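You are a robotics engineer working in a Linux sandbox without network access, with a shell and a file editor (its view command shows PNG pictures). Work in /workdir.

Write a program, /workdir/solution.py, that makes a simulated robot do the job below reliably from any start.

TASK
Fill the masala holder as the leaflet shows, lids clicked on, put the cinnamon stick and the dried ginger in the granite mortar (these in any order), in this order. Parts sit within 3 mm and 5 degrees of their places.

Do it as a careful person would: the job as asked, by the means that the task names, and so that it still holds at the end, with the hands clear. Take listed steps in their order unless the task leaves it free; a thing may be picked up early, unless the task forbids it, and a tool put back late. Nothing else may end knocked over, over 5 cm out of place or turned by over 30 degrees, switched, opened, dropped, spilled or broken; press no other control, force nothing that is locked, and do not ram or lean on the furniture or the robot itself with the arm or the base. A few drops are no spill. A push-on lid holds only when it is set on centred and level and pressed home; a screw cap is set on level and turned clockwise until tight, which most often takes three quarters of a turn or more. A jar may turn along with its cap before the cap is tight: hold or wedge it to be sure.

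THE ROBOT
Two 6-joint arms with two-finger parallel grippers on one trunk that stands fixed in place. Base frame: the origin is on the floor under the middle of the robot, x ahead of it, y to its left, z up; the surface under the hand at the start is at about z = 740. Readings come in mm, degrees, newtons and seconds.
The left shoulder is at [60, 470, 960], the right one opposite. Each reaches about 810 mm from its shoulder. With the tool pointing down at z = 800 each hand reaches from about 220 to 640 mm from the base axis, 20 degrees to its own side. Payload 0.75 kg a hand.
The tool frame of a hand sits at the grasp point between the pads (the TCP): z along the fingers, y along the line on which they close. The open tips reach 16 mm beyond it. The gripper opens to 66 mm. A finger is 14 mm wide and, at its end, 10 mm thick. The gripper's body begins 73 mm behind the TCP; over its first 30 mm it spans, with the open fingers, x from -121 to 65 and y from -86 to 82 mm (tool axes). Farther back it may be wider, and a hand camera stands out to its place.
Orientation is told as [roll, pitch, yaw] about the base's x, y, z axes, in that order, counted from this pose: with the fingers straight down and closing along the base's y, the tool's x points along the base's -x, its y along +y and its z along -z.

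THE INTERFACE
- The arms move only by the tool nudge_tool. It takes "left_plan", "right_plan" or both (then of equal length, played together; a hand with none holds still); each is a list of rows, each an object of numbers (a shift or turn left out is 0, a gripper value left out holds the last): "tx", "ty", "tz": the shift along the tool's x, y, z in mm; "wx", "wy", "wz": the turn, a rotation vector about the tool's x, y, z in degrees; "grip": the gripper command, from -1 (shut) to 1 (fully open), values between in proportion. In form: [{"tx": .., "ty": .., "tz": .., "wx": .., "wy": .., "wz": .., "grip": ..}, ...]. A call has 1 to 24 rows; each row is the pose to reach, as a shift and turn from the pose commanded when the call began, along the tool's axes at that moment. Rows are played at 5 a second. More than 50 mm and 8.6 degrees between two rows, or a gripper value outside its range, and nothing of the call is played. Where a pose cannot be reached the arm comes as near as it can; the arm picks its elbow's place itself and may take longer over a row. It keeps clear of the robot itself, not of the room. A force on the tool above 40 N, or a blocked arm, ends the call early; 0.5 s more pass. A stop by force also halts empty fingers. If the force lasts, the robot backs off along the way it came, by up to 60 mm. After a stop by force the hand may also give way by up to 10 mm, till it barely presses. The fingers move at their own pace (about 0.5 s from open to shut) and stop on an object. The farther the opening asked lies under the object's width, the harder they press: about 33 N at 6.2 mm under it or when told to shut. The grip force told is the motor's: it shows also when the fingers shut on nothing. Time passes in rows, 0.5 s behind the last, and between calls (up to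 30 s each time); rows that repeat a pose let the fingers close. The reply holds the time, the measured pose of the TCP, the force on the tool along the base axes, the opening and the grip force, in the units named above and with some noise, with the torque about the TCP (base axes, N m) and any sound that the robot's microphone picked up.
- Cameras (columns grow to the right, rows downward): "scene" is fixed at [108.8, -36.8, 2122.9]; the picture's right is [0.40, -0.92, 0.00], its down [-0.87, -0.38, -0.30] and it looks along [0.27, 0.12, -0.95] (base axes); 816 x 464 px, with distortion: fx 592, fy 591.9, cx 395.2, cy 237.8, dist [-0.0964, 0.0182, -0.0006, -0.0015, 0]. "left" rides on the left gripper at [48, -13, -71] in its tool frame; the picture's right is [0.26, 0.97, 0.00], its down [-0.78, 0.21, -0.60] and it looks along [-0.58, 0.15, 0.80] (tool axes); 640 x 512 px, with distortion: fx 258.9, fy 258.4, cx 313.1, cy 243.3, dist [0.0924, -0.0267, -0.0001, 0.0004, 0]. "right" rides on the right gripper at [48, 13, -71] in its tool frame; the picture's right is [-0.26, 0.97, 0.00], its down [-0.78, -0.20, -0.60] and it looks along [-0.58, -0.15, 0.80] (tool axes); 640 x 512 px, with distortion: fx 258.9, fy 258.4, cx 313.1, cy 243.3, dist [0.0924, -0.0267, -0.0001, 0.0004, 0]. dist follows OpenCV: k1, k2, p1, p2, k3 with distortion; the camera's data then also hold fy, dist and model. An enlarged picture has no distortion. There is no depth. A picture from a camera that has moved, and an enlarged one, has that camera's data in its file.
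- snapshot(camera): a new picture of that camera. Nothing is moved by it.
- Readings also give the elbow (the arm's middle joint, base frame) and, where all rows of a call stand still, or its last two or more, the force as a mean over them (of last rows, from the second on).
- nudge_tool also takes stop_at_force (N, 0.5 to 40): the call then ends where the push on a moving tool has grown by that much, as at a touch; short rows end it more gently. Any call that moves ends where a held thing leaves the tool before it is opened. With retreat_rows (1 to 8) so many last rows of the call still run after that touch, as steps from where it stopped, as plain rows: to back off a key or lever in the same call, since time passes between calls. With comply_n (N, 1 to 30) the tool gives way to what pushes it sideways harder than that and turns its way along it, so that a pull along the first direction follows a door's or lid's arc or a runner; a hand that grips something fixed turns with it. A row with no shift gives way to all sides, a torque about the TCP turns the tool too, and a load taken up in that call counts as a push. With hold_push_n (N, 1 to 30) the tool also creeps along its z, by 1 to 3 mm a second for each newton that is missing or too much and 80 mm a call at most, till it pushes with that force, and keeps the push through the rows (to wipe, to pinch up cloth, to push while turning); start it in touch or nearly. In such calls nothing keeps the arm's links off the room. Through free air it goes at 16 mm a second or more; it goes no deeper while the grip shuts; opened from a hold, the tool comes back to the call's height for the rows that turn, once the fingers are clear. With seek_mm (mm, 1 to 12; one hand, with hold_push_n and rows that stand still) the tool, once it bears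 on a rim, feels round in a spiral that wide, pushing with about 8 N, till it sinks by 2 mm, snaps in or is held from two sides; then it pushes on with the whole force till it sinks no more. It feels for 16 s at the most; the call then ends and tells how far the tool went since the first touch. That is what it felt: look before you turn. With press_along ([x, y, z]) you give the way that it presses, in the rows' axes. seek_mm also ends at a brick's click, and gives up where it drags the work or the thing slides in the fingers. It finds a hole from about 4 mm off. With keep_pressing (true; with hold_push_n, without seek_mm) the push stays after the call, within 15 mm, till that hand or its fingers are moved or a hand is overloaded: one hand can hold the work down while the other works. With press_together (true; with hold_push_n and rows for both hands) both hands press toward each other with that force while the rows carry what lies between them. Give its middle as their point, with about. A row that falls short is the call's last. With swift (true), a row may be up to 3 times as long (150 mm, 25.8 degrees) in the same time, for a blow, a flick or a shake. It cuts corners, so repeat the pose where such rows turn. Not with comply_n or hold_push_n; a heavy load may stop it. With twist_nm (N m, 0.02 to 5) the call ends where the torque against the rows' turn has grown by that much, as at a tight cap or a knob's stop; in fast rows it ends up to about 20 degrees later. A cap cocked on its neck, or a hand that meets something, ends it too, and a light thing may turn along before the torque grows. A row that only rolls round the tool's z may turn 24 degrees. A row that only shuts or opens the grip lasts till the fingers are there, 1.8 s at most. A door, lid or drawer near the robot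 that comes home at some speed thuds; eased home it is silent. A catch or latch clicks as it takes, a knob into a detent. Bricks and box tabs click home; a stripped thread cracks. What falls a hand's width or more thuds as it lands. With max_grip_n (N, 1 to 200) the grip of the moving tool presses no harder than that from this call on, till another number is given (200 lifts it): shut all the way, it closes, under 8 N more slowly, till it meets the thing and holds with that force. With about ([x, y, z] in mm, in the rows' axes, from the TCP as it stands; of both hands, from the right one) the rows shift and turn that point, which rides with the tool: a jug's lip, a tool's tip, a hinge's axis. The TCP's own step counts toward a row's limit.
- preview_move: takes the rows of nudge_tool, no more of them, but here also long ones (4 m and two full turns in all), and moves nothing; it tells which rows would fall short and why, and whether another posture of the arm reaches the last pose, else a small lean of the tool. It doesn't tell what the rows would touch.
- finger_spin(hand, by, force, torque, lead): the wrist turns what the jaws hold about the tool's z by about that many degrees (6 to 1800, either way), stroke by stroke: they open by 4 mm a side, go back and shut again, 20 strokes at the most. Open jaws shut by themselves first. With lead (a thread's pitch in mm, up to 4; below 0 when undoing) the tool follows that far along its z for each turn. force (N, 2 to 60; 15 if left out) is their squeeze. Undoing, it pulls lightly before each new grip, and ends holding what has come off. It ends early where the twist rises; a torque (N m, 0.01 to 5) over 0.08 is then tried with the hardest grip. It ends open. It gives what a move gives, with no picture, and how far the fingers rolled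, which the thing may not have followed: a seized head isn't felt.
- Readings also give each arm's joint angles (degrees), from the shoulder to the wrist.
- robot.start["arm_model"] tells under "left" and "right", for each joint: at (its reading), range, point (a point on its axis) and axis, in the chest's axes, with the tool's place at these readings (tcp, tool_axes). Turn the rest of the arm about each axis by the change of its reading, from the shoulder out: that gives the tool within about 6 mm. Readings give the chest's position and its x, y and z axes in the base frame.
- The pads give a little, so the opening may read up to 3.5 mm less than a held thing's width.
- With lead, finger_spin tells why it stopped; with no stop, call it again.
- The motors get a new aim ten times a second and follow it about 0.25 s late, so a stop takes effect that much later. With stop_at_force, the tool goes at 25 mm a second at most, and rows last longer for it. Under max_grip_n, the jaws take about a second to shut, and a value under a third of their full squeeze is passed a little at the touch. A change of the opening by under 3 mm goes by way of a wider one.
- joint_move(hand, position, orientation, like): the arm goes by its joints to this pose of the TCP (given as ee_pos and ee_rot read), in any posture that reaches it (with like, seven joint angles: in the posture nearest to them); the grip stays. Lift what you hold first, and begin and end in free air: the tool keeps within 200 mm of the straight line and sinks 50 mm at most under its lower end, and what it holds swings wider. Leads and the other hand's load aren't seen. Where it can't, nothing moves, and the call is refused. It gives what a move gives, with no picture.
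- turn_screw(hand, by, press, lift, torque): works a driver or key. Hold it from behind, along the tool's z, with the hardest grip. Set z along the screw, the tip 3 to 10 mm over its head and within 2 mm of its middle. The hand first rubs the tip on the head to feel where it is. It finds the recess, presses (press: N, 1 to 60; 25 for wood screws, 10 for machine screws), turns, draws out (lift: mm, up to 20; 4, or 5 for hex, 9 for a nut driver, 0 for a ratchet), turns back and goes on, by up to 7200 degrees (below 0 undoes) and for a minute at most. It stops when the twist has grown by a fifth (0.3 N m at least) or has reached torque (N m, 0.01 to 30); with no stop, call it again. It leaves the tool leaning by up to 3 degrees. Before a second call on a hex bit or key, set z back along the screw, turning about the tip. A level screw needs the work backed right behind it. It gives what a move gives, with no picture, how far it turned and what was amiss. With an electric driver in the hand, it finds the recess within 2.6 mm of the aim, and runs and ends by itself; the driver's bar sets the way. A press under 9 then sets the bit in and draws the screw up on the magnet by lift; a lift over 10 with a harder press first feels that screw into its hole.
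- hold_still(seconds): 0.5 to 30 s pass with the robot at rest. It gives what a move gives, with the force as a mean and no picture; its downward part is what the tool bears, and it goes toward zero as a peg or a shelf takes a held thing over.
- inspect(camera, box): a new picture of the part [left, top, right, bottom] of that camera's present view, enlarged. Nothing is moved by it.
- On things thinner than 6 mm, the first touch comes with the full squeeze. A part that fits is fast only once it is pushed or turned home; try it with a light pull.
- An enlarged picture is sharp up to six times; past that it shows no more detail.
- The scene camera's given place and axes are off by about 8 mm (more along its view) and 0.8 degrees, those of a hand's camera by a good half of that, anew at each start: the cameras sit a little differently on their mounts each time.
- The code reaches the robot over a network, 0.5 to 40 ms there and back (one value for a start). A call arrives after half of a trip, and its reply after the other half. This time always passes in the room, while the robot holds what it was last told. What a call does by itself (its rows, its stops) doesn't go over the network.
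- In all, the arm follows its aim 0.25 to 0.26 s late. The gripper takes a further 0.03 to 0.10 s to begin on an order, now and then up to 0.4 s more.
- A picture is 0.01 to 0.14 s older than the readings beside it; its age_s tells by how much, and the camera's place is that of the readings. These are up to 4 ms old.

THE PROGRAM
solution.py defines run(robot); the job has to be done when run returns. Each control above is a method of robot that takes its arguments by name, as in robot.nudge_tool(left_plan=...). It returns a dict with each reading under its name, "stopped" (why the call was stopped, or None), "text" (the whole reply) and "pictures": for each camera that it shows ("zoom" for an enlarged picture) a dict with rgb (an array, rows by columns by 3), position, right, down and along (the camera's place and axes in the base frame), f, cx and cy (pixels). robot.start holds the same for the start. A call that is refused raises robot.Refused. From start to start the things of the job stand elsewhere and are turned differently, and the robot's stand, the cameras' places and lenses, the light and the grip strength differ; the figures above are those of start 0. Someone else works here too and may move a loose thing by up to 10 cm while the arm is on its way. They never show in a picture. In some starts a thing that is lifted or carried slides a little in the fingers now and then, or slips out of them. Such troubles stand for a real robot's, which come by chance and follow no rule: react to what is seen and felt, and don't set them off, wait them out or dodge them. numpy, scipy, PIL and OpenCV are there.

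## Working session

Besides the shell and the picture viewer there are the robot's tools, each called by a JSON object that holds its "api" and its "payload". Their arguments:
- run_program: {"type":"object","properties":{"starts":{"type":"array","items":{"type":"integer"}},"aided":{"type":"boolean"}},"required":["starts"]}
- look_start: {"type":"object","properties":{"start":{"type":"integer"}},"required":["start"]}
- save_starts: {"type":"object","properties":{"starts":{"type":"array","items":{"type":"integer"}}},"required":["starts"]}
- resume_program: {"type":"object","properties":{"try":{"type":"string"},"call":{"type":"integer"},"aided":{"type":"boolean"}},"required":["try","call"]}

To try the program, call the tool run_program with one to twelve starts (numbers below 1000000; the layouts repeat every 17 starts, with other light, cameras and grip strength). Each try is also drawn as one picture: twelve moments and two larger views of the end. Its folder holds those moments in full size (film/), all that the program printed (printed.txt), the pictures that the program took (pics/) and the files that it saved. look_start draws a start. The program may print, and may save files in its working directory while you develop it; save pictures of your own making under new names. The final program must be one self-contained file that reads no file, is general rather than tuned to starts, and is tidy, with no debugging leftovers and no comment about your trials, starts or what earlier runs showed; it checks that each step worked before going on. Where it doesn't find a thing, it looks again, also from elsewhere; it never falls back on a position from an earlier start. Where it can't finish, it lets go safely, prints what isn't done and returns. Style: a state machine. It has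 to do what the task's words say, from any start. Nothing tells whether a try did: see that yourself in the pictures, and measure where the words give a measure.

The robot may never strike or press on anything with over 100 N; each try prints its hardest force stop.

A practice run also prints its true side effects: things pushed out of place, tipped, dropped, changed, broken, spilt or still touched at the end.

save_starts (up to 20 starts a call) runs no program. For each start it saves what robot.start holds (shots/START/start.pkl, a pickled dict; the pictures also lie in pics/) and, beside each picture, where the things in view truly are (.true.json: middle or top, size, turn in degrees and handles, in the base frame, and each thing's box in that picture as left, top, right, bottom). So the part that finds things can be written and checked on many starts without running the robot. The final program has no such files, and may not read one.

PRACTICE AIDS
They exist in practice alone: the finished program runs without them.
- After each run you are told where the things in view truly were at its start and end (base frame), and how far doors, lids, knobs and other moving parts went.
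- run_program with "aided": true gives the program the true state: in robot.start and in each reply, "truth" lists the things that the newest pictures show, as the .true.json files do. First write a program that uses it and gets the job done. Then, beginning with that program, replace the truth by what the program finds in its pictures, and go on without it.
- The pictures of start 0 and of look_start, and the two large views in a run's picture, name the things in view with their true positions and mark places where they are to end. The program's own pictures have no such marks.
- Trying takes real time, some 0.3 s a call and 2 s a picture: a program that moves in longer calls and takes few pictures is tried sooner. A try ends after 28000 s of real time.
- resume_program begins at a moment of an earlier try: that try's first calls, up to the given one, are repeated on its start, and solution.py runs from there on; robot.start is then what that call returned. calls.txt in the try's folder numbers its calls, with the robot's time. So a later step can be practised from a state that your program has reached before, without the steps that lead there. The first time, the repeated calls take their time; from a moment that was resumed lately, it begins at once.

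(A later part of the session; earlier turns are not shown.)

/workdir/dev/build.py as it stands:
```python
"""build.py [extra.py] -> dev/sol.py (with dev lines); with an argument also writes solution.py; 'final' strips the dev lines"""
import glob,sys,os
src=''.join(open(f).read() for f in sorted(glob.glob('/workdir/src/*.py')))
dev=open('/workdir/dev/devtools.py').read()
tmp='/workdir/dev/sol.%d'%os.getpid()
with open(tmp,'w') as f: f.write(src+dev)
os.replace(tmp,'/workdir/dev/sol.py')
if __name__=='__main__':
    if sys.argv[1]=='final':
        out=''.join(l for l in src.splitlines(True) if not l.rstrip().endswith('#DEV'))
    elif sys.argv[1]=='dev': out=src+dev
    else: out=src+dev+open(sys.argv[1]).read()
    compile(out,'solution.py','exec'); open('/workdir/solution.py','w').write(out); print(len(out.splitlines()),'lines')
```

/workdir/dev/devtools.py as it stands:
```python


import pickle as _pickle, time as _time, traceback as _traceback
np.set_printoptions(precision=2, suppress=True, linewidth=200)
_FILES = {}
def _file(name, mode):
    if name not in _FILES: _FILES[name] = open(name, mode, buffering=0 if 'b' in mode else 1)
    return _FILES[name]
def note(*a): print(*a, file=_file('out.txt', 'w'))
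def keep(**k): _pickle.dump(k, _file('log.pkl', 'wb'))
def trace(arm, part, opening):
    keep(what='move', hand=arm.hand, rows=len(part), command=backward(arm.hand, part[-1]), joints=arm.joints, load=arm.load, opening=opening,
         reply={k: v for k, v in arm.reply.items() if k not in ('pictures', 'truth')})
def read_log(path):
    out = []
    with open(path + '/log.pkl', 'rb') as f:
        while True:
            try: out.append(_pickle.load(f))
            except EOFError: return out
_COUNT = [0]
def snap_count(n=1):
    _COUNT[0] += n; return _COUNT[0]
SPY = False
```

```bash
cd /workdir; python dev/build.py final; awk 'length>120{print FILENAME": "FNR}' solution.py; wc solution.py; grep -nE 'DEV|note\(|keep\(|trace\(|open\(|pickle|truth' solution.py; awk '/^# -+ the arms/{exit} {print}' solution.py | head -660
```

```text
2538 lines
  2538  15129 124026 solution.py
"""Fill the masala holder as its leaflet shows, then put the cinnamon and the ginger in the mortar.

Before each move the things are found from above, in enlargements of the scene camera's picture.
The hands' cameras, calibrated on the holder, then guide the grasp and the setting down and check
the result. A state machine (class Job, at the end) takes each next step from what has been seen.

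Lengths are in mm, angles in radians unless a name says otherwise, and poses are 4x4 matrices.
"""
import collections
import contextlib
import copy
import functools
import itertools
import re
from dataclasses import dataclass, replace

import cv2
import numpy as np
from scipy import ndimage
from scipy.spatial.transform import Rotation

cv2.setNumThreads(1)

# ---------------------------------------------------------------- geometry

DEG = np.pi / 180
UP = np.array([0.0, 0.0, 1.0])


def pose(position=(0, 0, 0), rotation=None):
    matrix = np.eye(4)
    matrix[:3, 3] = position
    if rotation is not None:
        matrix[:3, :3] = rotation
    return matrix


def turn(vector):
    return cv2.Rodrigues(np.asarray(vector, float))[0]


def rot_z(angle):
    c, s = np.cos(angle), np.sin(angle)
    return np.array([[c, -s, 0], [s, c, 0], [0, 0, 1]])


def rot_y(angle):
    c, s = np.cos(angle), np.sin(angle)
    return np.array([[c, 0, s], [0, 1, 0], [-s, 0, c]])


def flat(x, y, z, yaw=0.0):
    return pose((x, y, z), rot_z(yaw))


def inverse(matrix):
    back = matrix[:3, :3].T
    return pose(-back @ matrix[:3, 3], back)


def apply(matrix, points):
    return np.asarray(points, float) @ matrix[:3, :3].T + matrix[:3, 3]


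def shifted(matrix, shift):
    moved = np.array(matrix, float)
    moved[..., :3, 3] += shift
    return moved


def step(six):
    """The pose made of a shift and a rotation vector."""
    return pose(six[:3], turn(six[3:]))


def as_step(matrix):
    return np.r_[matrix[:3, 3], Rotation.from_matrix(matrix[:3, :3]).as_rotvec()]


def between(first, second, part):
    swing = as_step(inverse(first) @ second)[3:]
    return pose(first[:3, 3] + part * (second[:3, 3] - first[:3, 3]), first[:3, :3] @ turn(part * swing))


def unit(vector):
    return vector / np.sqrt((vector * vector).sum(-1, keepdims=True) + 1e-24)


def wrap(angle):
    return (angle + np.pi) % (2 * np.pi) - np.pi


def yaw_of(matrix):
    return np.arctan2(matrix[1, 0], matrix[0, 0])


def lean_of(matrix):
    return np.arccos(np.clip(matrix[2, 2], -1, 1))


def apart(first, second):
    """The level distance between two poses."""
    return float(np.linalg.norm(first[:2, 3] - second[:2, 3]))


def spread(shift, tilt_deg):
    """Six standard deviations from those of a shift and of a turn."""
    return np.r_[np.broadcast_to(shift, 3), np.broadcast_to(tilt_deg, 3) * DEG]


# ---------------------------------------------------------------- pictures and outline fitting

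BINS = 12
ANY_WEIGHTS = np.array([0.35, 1, 1], np.float32)


class Picture:
    """A picture with its lens, its camera's pose and maps of its edges."""

    def __init__(self, rgb, focal, centre, camera, distortion=None):
        self.rgb, self.camera = rgb, camera
        self.focal, self.centre = np.asarray(focal, float), np.asarray(centre, float)
        self.distortion = np.zeros(5) if distortion is None else np.asarray(distortion, float)
        self.maps = {}

    @classmethod
    def of(cls, data):
        left, _, right = np.linalg.svd(np.stack([data["right"], data["down"], data["along"]], 1))
        return cls(data["rgb"], (data["f"], data.get("fy") or data["f"]), (data["cx"], data["cy"]),
                   pose(data["position"], left @ right), data.get("dist"))

    def smooth(self):
        return cv2.GaussianBlur(self.rgb.astype(np.float32), (0, 0), 0.7)

    def halved(self):
        rgb = cv2.resize(self.rgb, None, fx=0.5, fy=0.5, interpolation=cv2.INTER_AREA)
        return Picture(rgb, self.focal / 2, self.centre / 2 - 0.25, self.camera, self.distortion)

    def pixels(self, points):
        """Project points that are given in the camera's frame."""
        depth = np.maximum(points[..., 2], 1e-3)
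        x, y = points[..., 0] / depth, points[..., 1] / depth
        k1, k2, p1, p2, _ = self.distortion
        r2 = np.minimum(x * x + y * y, 2.8)
        gain = 1 + k1 * r2 + k2 * r2 * r2
        bent = [x * gain + 2 * p1 * x * y + p2 * (r2 + 2 * x * x), y * gain + p1 * (r2 + 2 * y * y) + 2 * p2 * x * y]
        return np.stack(bent, -1) * self.focal + self.centre

    def project(self, points):
        return self.pixels(apply(inverse(self.camera), points))

    def ground(self, pixel, height):
        """The point at this height that an undistorted pixel shows."""
        ray = self.camera[:3, :3] @ np.r_[(np.asarray(pixel) - self.centre) / self.focal, 1]
        return self.camera[:3, 3] + ray * (height - self.camera[2, 3]) / ray[2]

    def from_plane(self, height):
        """The homography from places on a level plane to undistorted pixels."""
        lens = np.array([[self.focal[0], 0, self.centre[0]], [0, self.focal[1], self.centre[1]], [0, 0, 1]])
        return lens @ (inverse(self.camera) @ flat(0, 0, height))[:3, [0, 1, 3]]

    def inside(self, pixels, margin=4):
        return ((pixels > margin) & (pixels < np.array(self.rgb.shape[1::-1]) - 1 - margin)).all(-1)

    def sample(self, pixels):
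        table = np.atleast_2d(pixels.reshape(-1, pixels.shape[-2], 2)).astype(np.float32)
        found = cv2.remap(self.smooth, table, None, cv2.INTER_LINEAR, borderMode=cv2.BORDER_REPLICATE)
        return found.reshape(*pixels.shape[:-1], 3)

    def edge_maps(self, shrink):
        """For each direction, how clearly an edge of that direction runs through each cell (0..255)."""
        if shrink not in self.maps:
            rows, columns = self.rgb.shape[0] // shrink, self.rgb.shape[1] // shrink
            whole_cells = self.smooth[:rows * shrink, :columns * shrink]
            tones = tone(cv2.resize(whole_cells, (columns, rows), interpolation=cv2.INTER_AREA)) * ANY_WEIGHTS
            dx, dy = (cv2.Sobel(tones, cv2.CV_32F, *order, scale=0.25) for order in ((1, 0), (0, 1)))
            xx, yy, xy = (cv2.transform(a * b, np.ones((1, 3))) for a, b in ((dx, dx), (dy, dy), (dx, dy)))
            total = xx + yy + 1e-9
            strength = total / (total + 0.09 ** 2)
            maps = []
            for angle in np.arange(BINS) * 2 * np.pi / BINS:
                match = ((xx - yy) * np.float32(np.cos(angle)) + xy * np.float32(2 * np.sin(angle))) / total
                maps.append((255 * strength * np.clip(3 * match - 1.8, 0, 1)).astype(np.uint8))
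            self.maps[shrink] = np.stack(maps)
        return self.maps[shrink]


def tone(rgb):
    """Log brightness and two log colour ratios: a change of light moves only the first."""
    red, green, blue = np.moveaxis(np.log(np.asarray(rgb, np.float32) + 12), -1, 0)
    return np.stack([(red + green + blue) / 3, 2 * (red - green), 2 * (green - blue)], -1)


@dataclass
class Outline:
    """Points on a thing's edges, the direction across each edge, and the change of tone along that."""
    points: np.ndarray
    along: np.ndarray
    across: np.ndarray
    change: np.ndarray

    def __add__(self, other):
        return joined([self, other])

    def __getitem__(self, chosen):
        return Outline(*(part[chosen] for part in vars(self).values()))

    def moved(self, matrix):
        back = matrix[:3, :3].T
        return Outline(apply(matrix, self.points), self.along @ back, self.across @ back, self.change)


def joined(outlines):
    return Outline(*(np.concatenate(parts) for parts in zip(*(vars(outline).values() for outline in outlines))))


ANY_CHANGE, DARKER, GREYER = (0, 0, 0), (-1, 0, 0), (0, -0.45, -0.9)


def make_outline(points, along, across, change):
    return Outline(points, *(unit(np.asarray(part, float)) + 0 * points for part in (along, across, change)))


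def circle(centre, radius, change=ANY_CHANGE, spacing=3.0):
    angles = np.linspace(0, 2 * np.pi, int(2 * np.pi * radius / spacing), endpoint=False)
    out = np.stack([np.cos(angles), np.sin(angles), 0 * angles], 1)
    return make_outline(np.asarray(centre) + radius * out, np.cross(UP, out), -out, change)


def line(first, last, across, change=ANY_CHANGE, spacing=3.0):
    first, last = np.asarray(first, float), np.asarray(last, float)
    count = max(1, round(np.linalg.norm(last - first) / spacing))
    parts = (np.arange(count)[:, None] + 0.5) / count
    return make_outline(first + parts * (last - first), last - first, across, change)


def rectangle(centre, length, width, change=ANY_CHANGE, spacing=3.0, corner=1.0):
    sides = []
    for out, half, half_side in (((1, 0, 0), length / 2, width / 2), ((0, 1, 0), width / 2, length / 2)):
        for sign in (1, -1):
            middle, side = centre + sign * half * np.array(out), np.cross(UP, out) * (half_side - corner)
            sides.append(line(middle - side, middle + side, -sign * np.array(out), change, spacing))
    return joined(sides)


def draw(picture, outline):
    """Pixels and pixel normals of an outline that is given in the camera's frame."""
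    pixels = picture.pixels(outline.points)
    tangent = picture.pixels(outline.points + 0.2 * outline.along) - pixels
    normals = unit(tangent[:, ::-1] * [-1, 1])
    inward = picture.pixels(outline.points + 0.2 * outline.across) - pixels
    return pixels, normals * np.where((normals * inward).sum(1) < 0, -1, 1)[:, None]


def direction_bins(normals):
    return np.round(np.arctan2(normals[:, 1], normals[:, 0]) / np.pi * BINS).astype(int) % BINS


def edge_scores(picture, outline, shifts, shrink):
    """How well an outline (camera frame) lies on edges after each of these shifts (0..1)."""
    maps = picture.edge_maps(shrink)
    bins = direction_bins(draw(picture, outline)[1])
    cells = np.floor((picture.pixels(outline.points + shifts[:, None]) + 0.5) / shrink).astype(int)
    cells = np.clip(cells, 0, np.array(maps.shape[:0:-1]) - 1)
    return maps[bins, cells[..., 1], cells[..., 0]].mean(1) / 255


def nearest_edges(picture, pixels, normals, change, reach):
    """The offset along each normal to the best edge within reach, and that edge's contrast."""
    offsets = np.arange(-reach - 2, reach + 3.0)
    path = pixels[:, None] + offsets[None, :, None] * normals[:, None]
    aside = 1.4 * normals[:, None, ::-1] * [-1, 1]
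    profile = picture.sample(np.stack([path - aside, path, path + aside])).mean(0)
    tones, brightness = tone(profile), profile.mean(-1) + 12
    tones[..., 0] = brightness / brightness.mean(1, keepdims=True)
    slope = tones[:, 2:] - tones[:, :-2]
    height = np.where(change.any(1)[:, None], (slope * change[:, None]).sum(-1),
                      np.linalg.norm(slope * ANY_WEIGHTS, axis=-1))
    middle = height[:, 1:-1]
    contrast = np.maximum(middle, 0) * (middle >= height[:, 2:]) * (middle > height[:, :-2])
    contrast *= np.minimum(1, brightness[:, 2:-2] / 110)
    best = (contrast / (contrast + 0.15) * np.exp(-0.5 * (offsets[2:-2] / reach) ** 2)).argmax(1)
    rows = np.arange(len(best))
    before, top, after = (height[rows, best + k] for k in range(3))
    fine = np.clip(0.5 * (before - after) / (before - 2 * top + after - 1e-9), -0.5, 0.5)
    return best - reach + fine, contrast[rows, best]


@dataclass
class Fit:
    """Of an outline's visible points, count lie on an edge; support is their share, strength weighs it by contrast.

    weakest is the share among the edges of the direction that fits worst: a straight edge alone gives none.
    """
    pose: np.ndarray
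    visible: int = 0
    count: int = 0
    support: float = 0.0
    strength: float = 0.0
    weakest: float = 0.0


def fit_outline(picture, outline_at, guess, frame, sigma, start=None, reaches=(6, 4, 3, 2, 2)):
    """Lay a thing's outline on the picture's edges.

    outline_at(pose) gives the visible outline in the world. The thing moves from the guess by a
    step along and about the frame's axes, which is expected to be as large as sigma.
    """
    to_camera = inverse(picture.camera) @ frame
    from_frame = inverse(frame) @ guess
    six = np.zeros(6) if start is None else np.array(start, float)
    prior = np.diag(1 / np.asarray(sigma) ** 2)
    for index, reach in enumerate(reaches):
        if index % 3 == 0:
            local = outline_at(frame @ step(six) @ from_frame).moved(inverse(frame @ step(six)))
        seen = local.moved(to_camera @ step(six))
        visible = picture.inside(picture.pixels(seen.points)) & (seen.points[:, 2] > 15)
        if visible.sum() < 8:
            return Fit(guess)
        seen, drawn_at = seen[visible], six
        pixels, normals = draw(picture, seen)
        offsets, contrast = nearest_edges(picture, pixels, normals, seen.change, reach)
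        clear = np.clip(contrast / 0.04 - 0.5, 0, 1)
        nudged = picture.pixels(seen.points + 0.01 * to_camera[:3, :3].T[:, None])
        by_shift = ((nudged - pixels) * normals).sum(-1).T / 0.01
        slopes = np.c_[by_shift, np.cross(local.points[visible] @ turn(six[3:]).T, by_shift)]
        for _ in range(4):
            miss = offsets - slopes @ (six - drawn_at)
            weights = clear / (1 + (miss / (0.4 * reach)) ** 2) ** 2
            information = slopes.T @ (slopes * weights[:, None])
            six = six + np.linalg.solve(information + prior, slopes.T @ (weights * miss) - prior @ six)
    on_edge = clear * (np.abs(miss) < 1.2)
    shares = np.linalg.solve(normals.T @ normals + 1e-6 * np.eye(2), normals.T @ (normals * on_edge[:, None]))
    return Fit(frame @ step(six) @ from_frame, len(on_edge), int(on_edge.sum()), on_edge.mean(),
               (on_edge * contrast / (contrast + 0.15)).mean(), np.linalg.eigvals(shares).real.min())


def search_outline(picture, outline_at, guess, frame, sigma, ranges, shrink=2, tries=3):
    """Try a grid of steps (one range for each of the six), then fit from the best few of them."""
    shifts = np.array(list(itertools.product(*ranges[:3])), float)
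    to_camera = inverse(picture.camera)
    from_frame = inverse(frame) @ guess
    steps, scores = [], []
    for swing in itertools.product(*ranges[3:]):
        outline = outline_at(frame @ pose(rotation=turn(swing)) @ from_frame).moved(to_camera)
        outline = outline[picture.inside(picture.pixels(outline.points))]
        if len(outline.points) >= 8:
            outline = outline[::1 + len(outline.points) // 110]
            scores.append(edge_scores(picture, outline, shifts @ (to_camera @ frame)[:3, :3].T, shrink))
            steps.append(np.c_[shifts, np.tile(swing, (len(shifts), 1))])
    best = Fit(guess)
    if steps:
        steps = np.vstack(steps)
        scores = np.concatenate(scores) - 0.004 * ((steps / sigma) ** 2).sum(1)
        for _ in range(tries):
            start = steps[scores.argmax()]
            fit = fit_outline(picture, outline_at, guess, frame, sigma, start, (2 * shrink, shrink + 1, 3, 2, 2))
            best = max(best, fit, key=lambda each: each.strength)
            scores[np.linalg.norm((steps - start) / spread(3.5, 7), axis=1) < 1] = -1
    return best


# ---------------------------------------------------------------- the things

TABLE_TOP, BOARD_TOP, HOLDER_TOP = 740.0, 746.0, 766.0
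BOARD_SIZE, HOLDER_SIZE = (840.0, 370.0), (340.0, 210.0)

# The holder's frame lies in the middle of its top: x runs from the cloves to the tea, y to the wells.
SPICES = ("clove", "cardamom", "pepper", "tea")
WELLS = dict(zip(SPICES, ((-120, 66), (-40, 66), (40, 66), (120, 66))))
RING_COLOURS = dict(zip(SPICES, ((178, 76, 72), (95, 148, 88), (82, 106, 168), (232, 190, 75))))
TEAK = (165, 115, 80)
MORTAR_RECESS, PESTLE_SLOT, SCOOP_SLOT = (-85, -46), (75, -22), (75, -74)
HOLLOW_DEPTH = 12.0


def in_hollow(points):
    """Whether these points, in the holder's frame, lie over a well, the recess or a slot."""
    hollows = [(centre, 23.5) for centre in WELLS.values()] + [(MORTAR_RECESS, 35.5)]
    slots = [(PESTLE_SLOT, (50.5, 16.2)), (SCOOP_SLOT, (47.5, 14.5))]
    return np.any([np.linalg.norm(points[..., :2] - centre, axis=-1) < radius for centre, radius in hollows]
                  + [(np.abs(points[..., :2] - centre) < half).all(-1) for centre, half in slots], 0)


def holder_outline():
    outline = (circle((*MORTAR_RECESS, 0), 35.5, DARKER, 4) + rectangle((*PESTLE_SLOT, 0), 101, 32.5, DARKER, 4)
               + rectangle((*SCOOP_SLOT, 0), 95, 29, DARKER, 4))
    for spice, (x, y) in WELLS.items():
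        outline += circle((x, y, 0), 28.6, tone(RING_COLOURS[spice]) - tone(TEAK), 4)
        outline += rectangle((x, y - 40, 0), 62, 14, (1, -0.5, -0.4), 4)
    return outline


HOLDER_OUTLINE = holder_outline()
HOLDER_EDGE = rectangle(np.zeros(3), *HOLDER_SIZE, (-0.5, 1, 0.2), 6, 4)
LYING = pose(rotation=rot_y(np.pi / 2))


class Lathed:
    """A shape that is round about an axis, given by (height, radius) corners from end to end.

    Marks are the corners that show as an edge even away from the silhouette, with their change of colour.
    """

    def __init__(self, corners, marks=None, edge=ANY_CHANGE, axis=np.eye(4), spacing=2.5):
        self.heights, self.radii = np.array(corners, float).T
        self.marks, self.edge, self.axis, self.spacing = marks or {}, edge, axis, spacing
        self.facing = unit(np.stack([np.diff(self.heights), -np.diff(self.radii)], 1))
        self.to_axis = inverse(axis)
        self.rings = {index: circle((0, 0, corners[index][0]), corners[index][1], self.marks.get(index, edge), spacing)
                      for index in range(1, len(corners) - 1)}

    def contains(self, points):
        local = apply(self.to_axis, points)
        return np.hypot(local[..., 0], local[..., 1]) < np.interp(local[..., 2], self.heights, self.radii) - 0.3

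    def outline(self, eye):
        eye = apply(self.to_axis, eye)
        parts = []
        for index, ring in self.rings.items():
            sight = np.c_[-ring.across @ eye - self.radii[index], eye[2] - ring.points[:, 2]]
            below, above = (sight @ self.facing[index - 1:index + 1].T > 0).T
            inward = unit(self.facing[index - 1:index + 1].sum(0))
            rim = Outline(ring.points, ring.along, ring.across * inward[0] - UP * inward[1], ring.change)
            parts.append(ring[below | above] if index in self.marks else rim[below != above])
        for index, (outward, upward) in enumerate(self.facing):
            reach = outward * np.hypot(eye[0], eye[1])
            offset = outward * self.radii[index] - upward * (eye[2] - self.heights[index])
            if abs(offset) < reach:
                for side in (1, -1):
                    out = rot_z(np.arctan2(eye[1], eye[0]) + side * np.arccos(offset / reach))[:, 0]
                    first, last = (out * self.radii[k] + UP * self.heights[k] for k in (index, index + 1))
                    parts.append(line(first, last, -out * outward - UP * upward, self.edge, self.spacing))
        return joined(parts).moved(self.axis)


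def rounded_rectangle(centre, length, width, radius, change=ANY_CHANGE):
    outline = rectangle(centre, length, width, change, 2.5, radius)
    bend = circle(centre, radius, change, 2.5)
    bend.points = bend.points - np.sign(bend.across) * [length / 2 - radius, width / 2 - radius, 0]
    return outline + bend[np.abs(bend.across[:, :2]).min(1) > 0.05]


class Scoop:
    """The scoop stands on z = 0 with its bowl toward -x."""

    handle = Lathed([(-5, 0), (-5, 7.8), (42.3, 7.8), (44.5, 5), (44.5, 0)], axis=shifted(LYING, (0, 0, 10.7)))
    hollow = rounded_rectangle(np.array([-25, 0, 18]), 34.7, 20.5, 8, DARKER)
    rim = rounded_rectangle(np.array([-25, 0, 17]), 40, 26, 9)
    foot = rounded_rectangle(np.array([-25, 0, 4.5]), 39.5, 25.5, 9)

    def contains(self, points):
        bowl = (np.abs(points - [-25, 0, 8.5]) < [17.5, 11, 8]).all(-1)
        return bowl | self.handle.contains(points)

    def outline(self, eye):
        far = self.rim[((eye - self.rim.points) * self.rim.across).sum(1) > 0]
        near = self.foot[((eye - self.foot.points) * self.foot.across).sum(1) < 0]
        handle = self.handle.outline(eye)
        return self.hollow + far + near + handle[handle.points[:, 0] > -3]


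class Topped:
    """A shape whose sides take on the colour of what is around it, so that only its top is used."""

    def __init__(self, top, corners):
        self.top, self.contains = top, Lathed(corners).contains

    def outline(self, eye):
        return self.top


def patch(centre, length, width):
    return np.stack(np.meshgrid(np.arange(-length / 2, length / 2 + 0.1), np.arange(-width / 2, width / 2 + 0.1), 0),
                    -1).reshape(-1, 3) + centre


@dataclass
class Kind:
    """What all things of one kind share. Their frame lies in the middle of the underside.

    pivot is the height of the outline that is seen from above, and least_support the share of it that has to lie on
    edges. face holds the points whose colour tells the thing; their brightness differs by least_speckle or more from
    one to the next. The foot is narrower than the body by undercut.
    """
    shape: object
    size: tuple
    pivot: float
    least_support: float
    face: np.ndarray = None
    mass: float = 0.03
    close_up: object = None
    undercut: float = 0.0
    least_speckle: float = 0.0

    @property
    def near(self):
        """The shape as a hand's camera sees it."""
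        return self.close_up or self.shape

    @property
    def round(self):
        return self.size[0] == self.size[1]

    def footprint(self, inset=0.0):
        length, width = self.size[0] - 2 * inset, self.size[1] - 2 * inset
        if self.round:
            return circle((0, 0, 0), length / 2).points
        return np.array([(-1, -1, 0), (1, -1, 0), (1, 1, 0), (-1, 1, 0)]) * (length / 2, width / 2, 0)

    def corners(self):
        return np.vstack([self.footprint(), self.footprint() + UP * self.size[2]])


def lying(corners, radius, edge=ANY_CHANGE, marks=None):
    return Lathed(corners, marks, edge, shifted(LYING, UP * radius), 2)


# A tin that lies on its side is a kind of its own, with its mouth toward +x.
RIGHTED = pose(26 * UP) @ inverse(shifted(LYING, 22 * UP))
KINDS = {
    "tin": Kind(Lathed([(1, 0), (1, 22), (38.5, 22), (52, 22), (52, 20.8), (52, 0)], {2: ANY_CHANGE, 4: DARKER}),
                (44, 44, 52), 52, 0.4, patch((0, 0, 48), 22, 22), 0.06),
    "fallen": Kind(lying([(-25, 0), (-25, 22), (12.5, 22), (26, 22), (26, 0)], 22, marks={2: ANY_CHANGE}),
                   (52, 44, 44), 22, 0.5, mass=0.06),
    "lid": Kind(Topped(circle((0, 0, 14.7), 25.1, np.add(GREYER, (0.12, 0, 0)), 2),
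                       [(0, 0), (0, 26), (13, 26), (14.5, 0)]),
                (52, 52, 15), 14.7, 0.6, patch((0, 0, 15), 26, 26)),
    "mortar": Kind(Topped(circle((0, 0, 54), 44.3, GREYER) + circle((0, 0, 54), 35, DARKER),
                          [(0, 0), (0, 34), (14, 34), (25, 42), (33, 45.5), (52, 44), (53, 0)]),
                   (91, 91, 54), 54, 0.33, circle((0, 0, 54), 40).points, 0.5,
                   Lathed([(0, 0), (0.5, 34.4), (17.2, 34.4), (17.5, 37.1), (21, 42.2), (34.4, 45.5), (52.9, 45.4),
                           (53.9, 44.4), (53.901, 34.9), (53.902, 0)], {8: DARKER}), 11),
    "pestle": Kind(lying([(-48, 0), (-47, 8), (-44, 14.5), (-15, 14.5), (32, 12), (39, 14.3), (45, 14.3), (47.3, 7),
                          (48, 0)], 14.5, GREYER),
                   (96, 29, 29), 14.5, 0.35, patch((0, 0, 27), 80, 14), 0.15, least_speckle=0.025),
    "scoop": Kind(Scoop(), (90, 26, 18), 14, 0.5, patch((20, 0, 17), 40, 8)),
    "cinnamon": Kind(lying([(-21, 0), (-21, 7.3), (21, 7.3), (21, 0)], 7.4),
                     (42, 15, 15), 7.4, 0.5, patch((0, 0, 14), 28, 8)),
    "ginger": Kind(lying([(-21.5, 0), (-17, 5), (-10, 8), (9, 8.7), (15, 6.5), (20, 2.5), (20.5, 0)], 8.5),
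                   (44, 18, 17), 8.5, 0.45, patch((0, 0, 15), 26, 8)),
}

# Each thing's face: its three tones less those of the teak and its unevenness, with how much they vary.
LOOKS = {
    "clove": ((-0.46, -0.03, -0.40, 0.22), (0.15, 0.08, 0.10, 0.06)),
    "cardamom": ((-0.09, -0.56, 0.22, 0.24), (0.15, 0.08, 0.10, 0.06)),
    "pepper": ((-1.00, -0.39, -0.51, 0.16), (0.15, 0.08, 0.10, 0.06)),
    "tea": ((-0.69, -0.19, -0.33, 0.05), (0.15, 0.08, 0.10, 0.06)),
    "lid": ((0.31, -0.55, -0.50, 0.01), (0.25, 0.12, 0.12, 0.03)),
    "mortar": ((0.36, -0.58, -0.52, 0.10), (0.15, 0.08, 0.08, 0.04)),
    "pestle": ((0.15, -0.57, -0.50, 0.20), (0.15, 0.08, 0.08, 0.04)),
    "scoop": ((0.36, -0.25, 0.01, 0.06), (0.15, 0.20, 0.13, 0.05)),
    "cinnamon": ((-0.10, 0.17, 0.05, 0.05), (0.15, 0.07, 0.10, 0.04)),
    "ginger": ((0.36, -0.36, 0.04, 0.05), (0.15, 0.15, 0.11, 0.04)),
}

# A tin's side has a coloured band, with these two colour tones, and bare steel above it.
BAND_TONES = dict(zip(SPICES, ((1.15, -0.1), (-1.15, 0.7), (-1.15, -1.35), (-0.05, 1.6))))
TIN_BAND, TIN_STEEL, TIN_CORE = (np.vstack([circle((0, 0, z), radius, spacing=6).points for z in heights])
                                 for radius, heights in ((22, range(5, 34, 7)), (22, (43, 48)), (20, range(2, 51, 6))))


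@dataclass(eq=False)
class Thing:
    """A loose thing; seen_by_hand if only a search has shown it, measured once it has been seen from close by."""
    name: str
    pose: np.ndarray
    fallen: bool = False
    seen_by_hand: bool = False
    measured: bool = False

    def __post_init__(self):
        self.sighted = self.pose

    @property
    def kind_name(self):
        return "fallen" if self.fallen else "tin" if self.name in SPICES else self.name

    @property
    def title(self):
        return self.name + " tin" * (self.name in SPICES)

    @property
    def kind(self):
        return KINDS[self.kind_name]

    def pivot(self):
        return self.pose @ pose(UP * self.kind.pivot)


def tin_at(name, where):
    """A tin at any lean; it counts as fallen once it is nearer to lying than to standing."""
    if lean_of(where) < 45 * DEG:
        return Thing(name, where)
    axis = where[:3, 2]
    level = unit(np.cross(UP, axis))
    return Thing(name, pose(where[:3, 3], np.c_[np.cross(level, axis), level, axis]) @ RIGHTED, fallen=True)


SIGHT_STEPS = np.array([1.5, 3, 5, 8, 12, 16, 21, 26, 32, 38, 45, 52, 60, 70, 80, 90, 102, 115, 130])


def unhidden(outline, eye, solids):
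    """The part of an outline that none of the solids, each a (shape, pose), hides from the eye."""
    way = eye - outline.points
    distance = np.linalg.norm(way, axis=1)[:, None]
    lengths = np.hstack([np.minimum(SIGHT_STEPS, distance), np.maximum(distance - np.arange(30, 110, 7), 1.5)])
    rays = outline.points[:, None] + lengths[..., None] * unit(way)[:, None]
    free = np.ones(len(way), bool)
    for shape, where in solids:
        free &= ~shape.contains(apply(inverse(where), rays)).any(1)
    return outline[free]


def outliner(shape, picture, solids=()):
    """A function that gives what this picture would show of the shape's outline at any pose."""
    eye = picture.camera[:3, 3]

    def outline_at(where):
        outline = shape.outline(apply(inverse(where), eye)).moved(where)
        return unhidden(outline, eye, [(shape, where), *solids])

    return outline_at


FINGERTIPS = np.array([0.0, 0.0, 16.0])


class Fingers:
    """The two wedge-shaped fingers in the tool's frame: their dark silhouette, and their bulk a little enlarged."""

    def __init__(self, opening):
        self.half = opening / 2

    def outline(self):
        edges = []
        for side in (1, -1):
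            near, far = np.array([(8.4, (self.half + 0.2) * side, 16.2), (-1.9, self.half * side, 16.2)])
            edges += [line(near, far, (0, side, -1), DARKER, 1),
                      line(far, far + (-17, 4.5 * side, -50), (1, side, 0), DARKER, 2),
                      line(near, near + (8, 18 * side, -40), (-1, 0, -1), DARKER, 2)]
        return joined(edges)

    def contains(self, points):
        back = 17 - points[..., 2]
        out = np.abs(points[..., 1]) - self.half
        return (back > 0) & (np.abs(points[..., 0]) < 6 + 0.33 * back) & (out > 0.3) & (out < 2 + 0.45 * back)

# ---------------------------------------------------------------- the survey from above

AREA = ((205.0, 835.0), (-595.0, 665.0))
GRAIN = 0.7
LOOKING_DOWN = np.array([[0, -1, 0], [-1, 0, 0], [0, 0, -1]])


def zoom_boxes(scene):
    """Boxes of the scene picture whose enlargements cover the work area."""
    (x0, x1), (y0, y1) = AREA
```

```bash
cd /workdir; awk '/^# -+ the survey from above/{f=1} /^# -+ the arms/{exit} f' solution.py
```

```text
# ---------------------------------------------------------------- the survey from above

AREA = ((205.0, 835.0), (-595.0, 665.0))
GRAIN = 0.7
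LOOKING_DOWN = np.array([[0, -1, 0], [-1, 0, 0], [0, 0, -1]])


def zoom_boxes(scene):
    """Boxes of the scene picture whose enlargements cover the work area."""
    (x0, x1), (y0, y1) = AREA
    grid = np.stack(np.meshgrid(np.arange(x0, x1 + 1, 10), np.arange(y0, y1 + 1, 10), BOARD_TOP), -1)
    pixels = scene.project(grid.reshape(-1, 3))
    pixels = pixels[scene.inside(pixels, 0)]
    width = 16 * round(scene.focal[0] * 0.42 / 16)
    size = np.array([width, width * 9 // 16])
    limit = np.array(scene.rgb.shape[1::-1]) - size

    def corners(values, length):
        count = int(np.ceil(np.ptp(values) / (length - 8)))
        return np.linspace(values.min(), values.max() - length, count)

    boxes = []
    for top in corners(pixels[:, 1], size[1]):
        band = pixels[(pixels[:, 1] >= top) & (pixels[:, 1] <= top + size[1])]
        for left in corners(band[:, 0], size[0]):
            corner = np.clip([left, top], 0, limit).astype(int)
            boxes.append([int(value) for value in (*corner, *(corner + size))])
    return boxes


def stitch(tiles):
    """Join enlargements that were taken from about one point into a picture that looks straight down from there."""
    (x0, x1), (y0, y1) = AREA
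    size = (round((y1 - y0) / GRAIN), round((x1 - x0) / GRAIN))
    eye = np.mean([tile.camera[:3, 3] for tile in tiles], 0)
    focal, centre = (eye[2] - BOARD_TOP) / GRAIN, ((y1 - eye[1]) / GRAIN, (x1 - eye[0]) / GRAIN)
    top = Picture(np.zeros((*size[::-1], 3), np.uint8), (focal, focal), centre, pose(eye, LOOKING_DOWN))
    for tile in tiles:
        warp = top.from_plane(BOARD_TOP) @ np.linalg.inv(tile.from_plane(BOARD_TOP))
        cv2.warpPerspective(tile.rgb, warp, size, top.rgb, cv2.INTER_LINEAR, cv2.BORDER_TRANSPARENT)
    return top


def scan(top, outline, height, yaws, shrink):
    """Slide a level outline over the top view; gives the best score and its yaw at each cell."""
    maps = top.edge_maps(shrink)
    origin = top.ground(np.array(top.rgb.shape[1::-1]) / 2, height)
    scale = top.focal[0] / (top.camera[2, 3] - height) / shrink
    pad = int(np.linalg.norm(outline.points, axis=1).max() * 1.15 * scale) + 2
    padded = np.pad(maps, ((0, 0), (pad, pad), (pad, pad))).astype(np.uint16)
    rows, columns = maps.shape[1:]
    best, best_yaw = np.zeros((rows, columns), np.uint16), np.zeros((rows, columns), np.float32)
    for yaw in yaws:
        pixels, normals = draw(top, outline.moved(inverse(top.camera) @ flat(*origin, yaw)))
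        cells = np.clip(np.round((pixels - top.project(origin)) / shrink), -pad, pad).astype(int) + pad
        total = np.zeros_like(best)
        for (column, row), index in zip(cells, direction_bins(normals)):
            total += padded[index, row:row + rows, column:column + columns]
        best_yaw[total > best] = yaw
        np.maximum(best, total, out=best)
    return best / np.float32(255 * len(outline.points)), best_yaw


def likely_poses(top, outline, height, yaws, shrink, count, gap, weights=1):
    """The poses at which a level outline scores best, at least gap apart."""
    scores, best_yaw = scan(top, outline, height, yaws, shrink)
    scores *= weights
    for _ in range(count):
        row, column = np.unravel_index(scores.argmax(), scores.shape)
        pixel = (np.array([column, row]) + 0.5) * shrink - 0.5
        yield flat(*top.ground(pixel, height), best_yaw[row, column])
        cv2.circle(scores, (int(column), int(row)), int(gap / GRAIN / shrink), 0, -1)


BOARD_OUTLINE = rectangle(np.zeros(3), *BOARD_SIZE, (0.4, -0.9, -0.2), 12)
NAMES = {"mortar": ["mortar"], "tin": SPICES, "lid": ["lid"] * 4, "pestle": ["pestle"], "scoop": ["scoop"],
         "cinnamon": ["cinnamon"], "ginger": ["ginger"]}
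CELL = 2.0
GRID = np.stack(np.broadcast_arrays(np.arange(*AREA[0], CELL)[:, None], np.arange(*AREA[1], CELL), TABLE_TOP), -1)


def cells_of(points):
    cells = np.round((points[..., :2] - GRID[0, 0, :2]) / CELL).astype(int)
    return tuple(np.clip(cells, 0, np.array(GRID.shape[:2]) - 1).T)


def levelled(where, height):
    return flat(where[0, 3], where[1, 3], height, yaw_of(where))


def within(where, size, points, inset=0.0):
    return (np.abs(apply(inverse(where), points)[..., :2]) < np.array(size) / 2 - inset).all(-1)


def teak_tone(picture, holder, by_hand):
    """The colour of the holder's bare wood, which a hand's camera shows richer; other colours are judged against it."""
    pixels = picture.project(apply(holder, patch((0, 12, 0), 320, 4)))
    return np.median(tone(picture.sample(pixels[picture.inside(pixels)])), 0) - by_hand * np.array([0, 0.1, 0.14])


def unlikeness(look, name):
    usual, vary = LOOKS[name]
    return np.linalg.norm((look - usual) / vary, axis=-1)


def fit_tumbled(top, banded, middle):
    """The pose of a tin of any lean about this point, and how sure it is; banded tells where its colour shows."""
    outline_at, to_camera = outliner(KINDS["tin"].shape, top), inverse(top.camera)
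    shifts = np.array(list(itertools.product(*[np.arange(-18, 18.1, 1.5)] * 2, [0])))

    def agreement(where):
        eye, shares = apply(inverse(where), top.camera[:3, 3]), []
        for points in TIN_BAND, TIN_STEEL:
            facing = points[(unit(points * [1, 1, 0]) * unit(eye - points)).sum(1) > 0.25]
            found = ndimage.map_coordinates(banded, top.project(apply(where, facing)).T[::-1], order=0)
            shares.append(found.sum() / max(len(found), 1))
        return min(shares[0] / 0.6, 1) * (1 - shares[1])

    starts, fits = [], []
    for lean, azimuth in itertools.product(np.arange(15, 106, 15) * DEG, np.arange(0, 360, 15) * DEG):
        where = pose(middle, turn(rot_z(azimuth)[:, 0] * lean)) @ pose(-20 * UP)
        scores = edge_scores(top, outline_at(where).moved(to_camera), shifts @ to_camera[:3, :3].T, 2)
        where = shifted(where, shifts[scores.argmax()])
        starts.append((where, scores.max() * (0.3 + agreement(where))))
    for where, _ in sorted(starts, key=lambda each: -each[1])[:4]:
        frame = pose(apply(where, 26 * UP))
        fit = fit_outline(top, outline_at, where, frame, spread((3, 3, 0.01), 8), reaches=(4, 3, 2, 2, 2))
        fits.append((fit.pose, (fit.support + fit.weakest) / 2 * agreement(fit.pose)))
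    return max(fits, key=lambda each: each[1])


class World:
    """What the surveys have shown: the board, the holder, the loose things and what else is in the way.

    The scene camera's pose is corrected by its first sight of the holder; a calibrated hand's camera is taken as it is.
    """

    def __init__(self, by_hand=False, holder=None):
        self.by_hand, self.correction, self.holder = by_hand, np.eye(4) if by_hand else None, holder
        self.first_holder = self.board = self.top = self.teak = None
        self.clutter = self.in_clutter = self.room_in_view = np.zeros(GRID.shape[:2])
        self.things, self.placed, self.not_there, self.posts = [], [], [], []
        self.slack = 0

    def named(self, name):
        return [thing for thing in self.things if thing.name == name]

    def take_in(self, top):
        """Take in a new top view; tells whether the holder is in it."""
        self.top = top
        if self.correction is not None:
            top.camera = self.correction @ top.camera
        if not self.find_holder():
            return False
        self.teak = teak_tone(top, self.holder, self.by_hand)
        if self.board is None:
            self.first_holder = self.holder
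            self.find_board()
        return True

    def update(self, done, checked):
        """Find the loose things, and give those of the seats that are indeed filled.

        A seat that has been checked before counts as filled unless its thing is clearly seen elsewhere.
        """
        lidded = [seat.pose[0, 3] for seat in done if seat.name == "lid"]
        shown = [seat for seat in done if seat.kind_name == "tin" and seat.pose[0, 3] in lidded or self.shows(seat)]
        filled = [seat for seat in done if seat in shown or seat in checked]
        self.placed = [seat.thing(self.holder) for seat in filled]
        former, self.things = self.things, []
        for kind_name in NAMES:
            self.find_things(kind_name, filled, former)
        for seat in [seat for seat in filled if seat not in shown]:
            others = [other for other in filled if other is not seat]
            if any(self.find_things(kind, others, [], 0.6) for kind in NAMES if seat.name in NAMES[kind]):
                filled = others
        self.find_clutter()
        self.room_in_view = ndimage.distance_transform_edt(self.top.sample(self.top.project(GRID)).any(-1)) * CELL
        if not self.posts:
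            self.posts = [pestle.pose @ flat(x, y, 0)
                          for pestle in self.named("pestle") for x in (-25, 25) for y in (-19, 19)]
        return filled

    def add_from(self, top, done):
        """Look for the missing things in a top view of a hand's camera."""
        self.top, self.teak = top, teak_tone(top, self.holder, True)
        for kind_name in NAMES:
            for thing in self.find_things(kind_name, done, [], 0.4):
                thing.seen_by_hand = True

    def shows(self, seat):
        """Whether a seat's thing is seen in it; a spice in the mortar is told by its colour."""
        where = self.holder @ seat.pose
        if seat.depth:
            thing, sure = self.examine(seat.kind_name, where, seated=True)
            return sure > 0 and thing.name == seat.name and apart(thing.pose, where) < 7
        inside = patch((0, 0, 0), 64, 64)
        colours = self.tones(apply(where, inside[np.linalg.norm(inside, axis=1) < 32])) - self.teak
        look, vary = np.array(LOOKS[seat.name])[:, 1:3]
        return (np.abs(colours[:, 1:] - look) < 0.1 + vary).all(1).sum() > 130

    def tones(self, points):
        return tone(self.top.sample(self.top.project(points)))

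    def find_holder(self):
        top, first = self.top, self.correction is None
        sigma = spread((10, 10, 25), (0.8, 0.8, 3)) if first else spread((10, 10, 0.01), (0.001, 0.001, 3))
        for swing in (180,) if first else (10, 180):
            yaws = np.arange(-swing, swing + 1, 2) * DEG + (0 if first else yaw_of(self.holder))
            guesses = [self.holder] * (not first)
            guesses += likely_poses(top, HOLDER_OUTLINE[::4], HOLDER_TOP, yaws, 4, 3, 6)
            fit = max((fit_outline(top, HOLDER_OUTLINE.moved, guess, guess, sigma, reaches=(8, 6, 4, 3, 2, 2))
                       for guess in guesses), key=lambda each: each.strength)
            if fit.support > 0.45:
                break
        else:
            return False
        if first:
            eye, normal = top.camera[:3, 3], fit.pose[:3, 2]
            upright = pose(eye) @ pose(rotation=turn(np.cross(normal, UP))) @ pose(-eye)
            self.correction = shifted(upright, UP * (HOLDER_TOP - (upright @ fit.pose)[2, 3]))
            top.camera, fit.pose = self.correction @ top.camera, self.correction @ fit.pose
        self.holder = levelled(fit.pose, HOLDER_TOP)
        return True

    def find_board(self):
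        guesses = likely_poses(self.top, BOARD_OUTLINE, BOARD_TOP, np.arange(-115, -65, 0.6) * DEG, 4, 6, 5)
        fits = [fit_outline(self.top, BOARD_OUTLINE.moved, guess, guess, spread((10, 10, 0.01), (0.001, 0.001, 1)),
                            reaches=(14, 8, 4, 3)) for guess in guesses]
        self.board = max(fits, key=lambda fit: fit.strength).pose

    def surface(self, points):
        """The height of what lies under these points: table, board or holder."""
        heights = np.where(within(self.board, BOARD_SIZE, points), BOARD_TOP, TABLE_TOP)
        return np.where(within(self.holder, HOLDER_SIZE, points), HOLDER_TOP, heights)

    def floor(self, points):
        """The same, but with the holder's hollows."""
        return self.surface(points) - HOLLOW_DEPTH * in_hollow(apply(inverse(self.holder), points))

    def settled(self, where, underside):
        """Move a thing along the camera's line of sight until these points of it rest on what is under them."""
        sight = self.top.camera[:3, 3] - where[:3, 3]
        for _ in range(2):
            points = apply(where, underside)
            where = shifted(where, sight * (self.floor(points) - points[:, 2]).max() / sight[2])
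        return where

    def rest(self, kind, where):
        """The same for a thing that is about level; a lid may rest on a tin."""
        sight = self.top.camera[:3, 3] - where[:3, 3]
        on_tin = shifted(where, sight * (HOLDER_TOP + 34 - where[2, 3]) / sight[2])
        tins = [thing for thing in self.placed if thing.kind_name == "tin"]
        if kind is KINDS["lid"] and any(apart(tin.pose, on_tin) < 18 for tin in tins):
            return on_tin
        return self.settled(where, kind.footprint(kind.undercut + (5 if lean_of(where) < 4 * DEG else 2)))

    def leanings(self, where):
        """The ways in which a round thing may lean where it stands, as turns about the world's axes."""
        local = apply(inverse(self.board), where[:3, 3])
        turns = [np.zeros(3)]
        if within(self.holder, HOLDER_SIZE, where[:3, 3], -30):
            turns += [rot_z(index * np.pi / 6)[:, 0] * (13 + 12 * (index % 2)) * DEG for index in range(12)]
        for axis in (0, 1):
            if -8 < abs(local[axis]) - BOARD_SIZE[axis] / 2 < 38:
                turns.append(np.cross(UP, self.board[:3, axis]) * np.sign(local[axis]) * 11 * DEG)
        return turns

    def examine(self, kind_name, guess, seated=False):
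        """Fit a thing of this kind near the guess; gives it with how sure that is (0..1, less 1 if implausible)."""
        kind = KINDS[kind_name]
        guess = guess if seated else self.rest(kind, guess)
        askew = not seated and len(self.leanings(guess)) > 3
        outline_at = outliner(kind.near if askew else kind.shape, self.top)
        frame = pose(apply(guess, UP * kind.pivot))
        if kind.round:
            turns = [np.zeros(3)] if seated else self.leanings(guess)
            sigma = spread((3, 3, 0.01), (5, 5, 0.001) if len(turns) > 1 else 0.001)
        else:
            turns, sigma = [np.zeros(3), np.pi * UP], spread((3, 3, 0.01), (*[8 if askew else 0.001] * 2, 6))
        starts = [frame @ pose(rotation=turn(swing)) @ inverse(frame) @ guess for swing in turns]
        fit = max((fit_outline(self.top, outline_at, start, frame, sigma, reaches=(5, 3, 2, 2)) for start in starts),
                  key=lambda each: each.strength)
        where = fit.pose if seated else self.rest(kind, fit.pose)
        face = self.tones(apply(where, kind.face))
        look = np.r_[np.median(face, 0) - self.teak, face[:, 0].std()]
        unlike, name = min((unlikeness(look, name), name) for name in NAMES[kind_name])
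        plausible = (fit.support > min(kind.least_support * (0.7 if seated else 1), 0.47) and unlike < 4.3
                     and np.median(np.abs(np.diff(face[:, 0]))) >= kind.least_speckle)
        sure = (fit.support + fit.weakest) / 2 / (1 + (unlike / 4) ** 2)
        thing = Thing(name, where)
        return thing, sure * (1 if seated else self.trust(thing)) - (not plausible)

    def trust(self, thing):
        """A sighting counts for less each time that it has come to nothing."""
        return 0.6 ** sum(each.name == thing.name and apart(each.sighted, thing.pose) < 8 for each in self.not_there)

    def reconsider(self, name):
        """Doubt the sightings of this name or, if there are none left, give those doubted before another chance."""
        if self.named(name):
            self.not_there += self.named(name)
        else:
            self.not_there = [thing for thing in self.not_there if thing.name != name]

    def tumbled(self, name):
        """Sightings of a tin that leans or lies in any way; it is looked for where the colour of its band shows."""
        colours = cv2.blur(tone(self.top.smooth)[..., 1:], (5, 5)) - self.teak[1:]
        banded = np.linalg.norm(colours - BAND_TONES[name], axis=-1) < 0.55
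        blobs = ndimage.binary_closing(ndimage.binary_opening(banded, iterations=3), iterations=5)
        _, _, statistics, centres = cv2.connectedComponentsWithStats(blobs.astype(np.uint8))
        for area, centre in zip(statistics[:, cv2.CC_STAT_AREA], centres):
            middle = self.top.ground(centre, self.surface(self.top.ground(centre, HOLDER_TOP)) + 25)
            if 500 < area < 6000 and not self.in_clutter[cells_of(middle)]:
                where, sure = fit_tumbled(self.top, banded, middle)
                thing = tin_at(name, shifted(self.settled(where, TIN_CORE), 2 * UP))
                if sure > 0.45:
                    yield thing, sure * self.trust(thing)

    def taken(self, thing, others):
        """Whether a thing's middle lies, in the picture, on another thing or on a like-looking part of the holder."""
        pixel = self.top.project(thing.pivot()[:3, 3])
        on_holder = apply(inverse(self.holder), self.top.ground(pixel, HOLDER_TOP))[:2]
        if thing.kind.round and np.linalg.norm(on_holder - list(WELLS.values()), axis=1).min() < 4:
            return True
        if thing.name == "cinnamon" and 0 < (np.array(HOLDER_SIZE) / 2 - np.abs(on_holder)).min() < 18:
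            return True
        for other in others:
            if thing.name == "lid" and other.kind_name == "tin" and other in self.placed:
                continue
            local = apply(inverse(other.pose), self.top.ground(pixel, other.pivot()[2, 3]))[:2] / other.kind.size[:2]
            if (np.hypot(*local) if other.kind.round else np.abs(local).max()) < 0.5:
                return True
        return False

    def likeness(self, names):
        """For each cell of half the top view's size, how much it looks like the face of one of these (0..1)."""
        tones = tone(self.top.smooth)
        mean = cv2.blur(tones, (11, 11))
        uneven = np.sqrt(np.maximum(cv2.blur(tones[..., 0] ** 2, (11, 11)) - mean[..., 0] ** 2, 0))
        look = np.dstack([mean - self.teak, uneven])[1::2, 1::2]
        return 1 / (1 + np.min([unlikeness(look, name) for name in names], 0) ** 2 / 40)

    def find_things(self, kind_name, done, former, least=0.22):
        """Add and give the missing things of a kind; they are first looked for where they were before."""
        kind = KINDS[kind_name]
        wanted = collections.Counter(NAMES[kind_name]) - collections.Counter(each.name for each in done + self.things)
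        former = [thing for thing in former if thing.name in wanted]

        def choose(sightings):
            chosen = []
            for thing, sure in sorted(sightings, key=lambda each: -each[1]):
                if (sure >= least and sum(other.name == thing.name for other in chosen) < wanted[thing.name]
                        and not self.taken(thing, self.things + chosen + self.placed)
                        and not self.in_clutter[cells_of(thing.pose[:3, 3])]):
                    chosen.append(thing)
            return chosen

        def again(thing, shift=0):
            upright = pose(thing.pivot()[:3, 3] - UP * kind.pivot)
            level = upright if kind.round else levelled(thing.pose, thing.pose[2, 3])
            return self.examine(kind_name, shifted(level, shift))

        sightings = [again(thing) for thing in former]
        if len(choose([each for each in sightings if each[1] > kind.least_support])) < sum(wanted.values()):
            template = kind.shape.outline(UP * 1e5).moved(pose(-UP * kind.pivot))
            template = template[::1 + len(template.points) // 60]
            yaws = [0] if kind.round else np.arange(0, 360, 7.5) * DEG
            weights = 1 if kind.round else self.likeness(wanted)
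            guesses = likely_poses(self.top, template, BOARD_TOP + kind.pivot, yaws, 2, 18, 14, weights)
            sightings += [self.examine(kind_name, shifted(guess, -UP * kind.pivot)) for guess in guesses]
        if kind_name == "tin":
            standing = {thing.name for thing in choose([each for each in sightings if each[1] > 0.5])}
            sightings += itertools.chain(*map(self.tumbled, sorted(set(wanted) - standing)))
        if len(clear := choose(sightings)) < sum(wanted.values()):
            doubtful = [thing for thing, sure in sorted(sightings, key=lambda each: -(each[1] % 1))
                        if thing.name in wanted and not self.taken(thing, self.things + clear + self.placed)]
            around = circle((0, 0, 0), 7, spacing=7).points
            sightings += [again(thing, shift) for thing in doubtful[:2] for shift in around]
        found = choose(sightings + [(thing, 0.55) for thing in former if thing.seen_by_hand])
        self.things += found
        return found

    def silhouettes(self):
        """The cells of the table that the loose things cover in the top view."""
        eye, covered = self.top.camera[:3, 3], np.zeros(GRID.shape[:2], np.uint8)
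        for thing in self.things:
            rays = apply(thing.pose, thing.kind.corners()) - eye
            rows, columns = cells_of(eye + rays * (TABLE_TOP - eye[2]) / rays[:, 2:])
            cv2.fillConvexPoly(covered, cv2.convexHull(np.c_[columns, rows].astype(np.int32)), 1)
        return ndimage.distance_transform_edt(covered == 0) * CELL < 9

    def find_clutter(self):
        """Whatever stands behind the board, such as the leaflet, is taken to rise steeply from its foot."""
        tones, covered = self.tones(GRID) - self.teak, self.silhouettes()
        behind = apply(inverse(self.board), GRID)[..., 1] > BOARD_SIZE[1] / 2 + 20
        odd = (tones[..., 1] < -0.35) | (np.abs(tones[..., 2]) > 0.45)
        odd &= behind & ~within(self.holder, HOLDER_SIZE, GRID, -12) & ~covered
        odd = ndimage.binary_opening(np.pad(odd, 20, "edge"), iterations=2)
        odd = ndimage.binary_closing(np.maximum.accumulate(odd), np.ones((1, 21)))
        depth = ndimage.distance_transform_edt(odd[20:-20, 20:-20]) * CELL
        self.clutter = np.where((depth > 0) & ~covered | (depth > 30), TABLE_TOP + np.minimum(15 + 3 * depth, 270), 0)
        self.in_clutter = (ndimage.distance_transform_edt(depth <= 30) * CELL < 25) & (depth > 0)
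```

```bash
cd /workdir; cp solution.py dev/final_036.py; python -c "import ast;ast.parse(open('solution.py').read())"; ./py -c "import solution; print(solution.run)"
```

```text
<function run at 0x7f8a68fb6b60>
```

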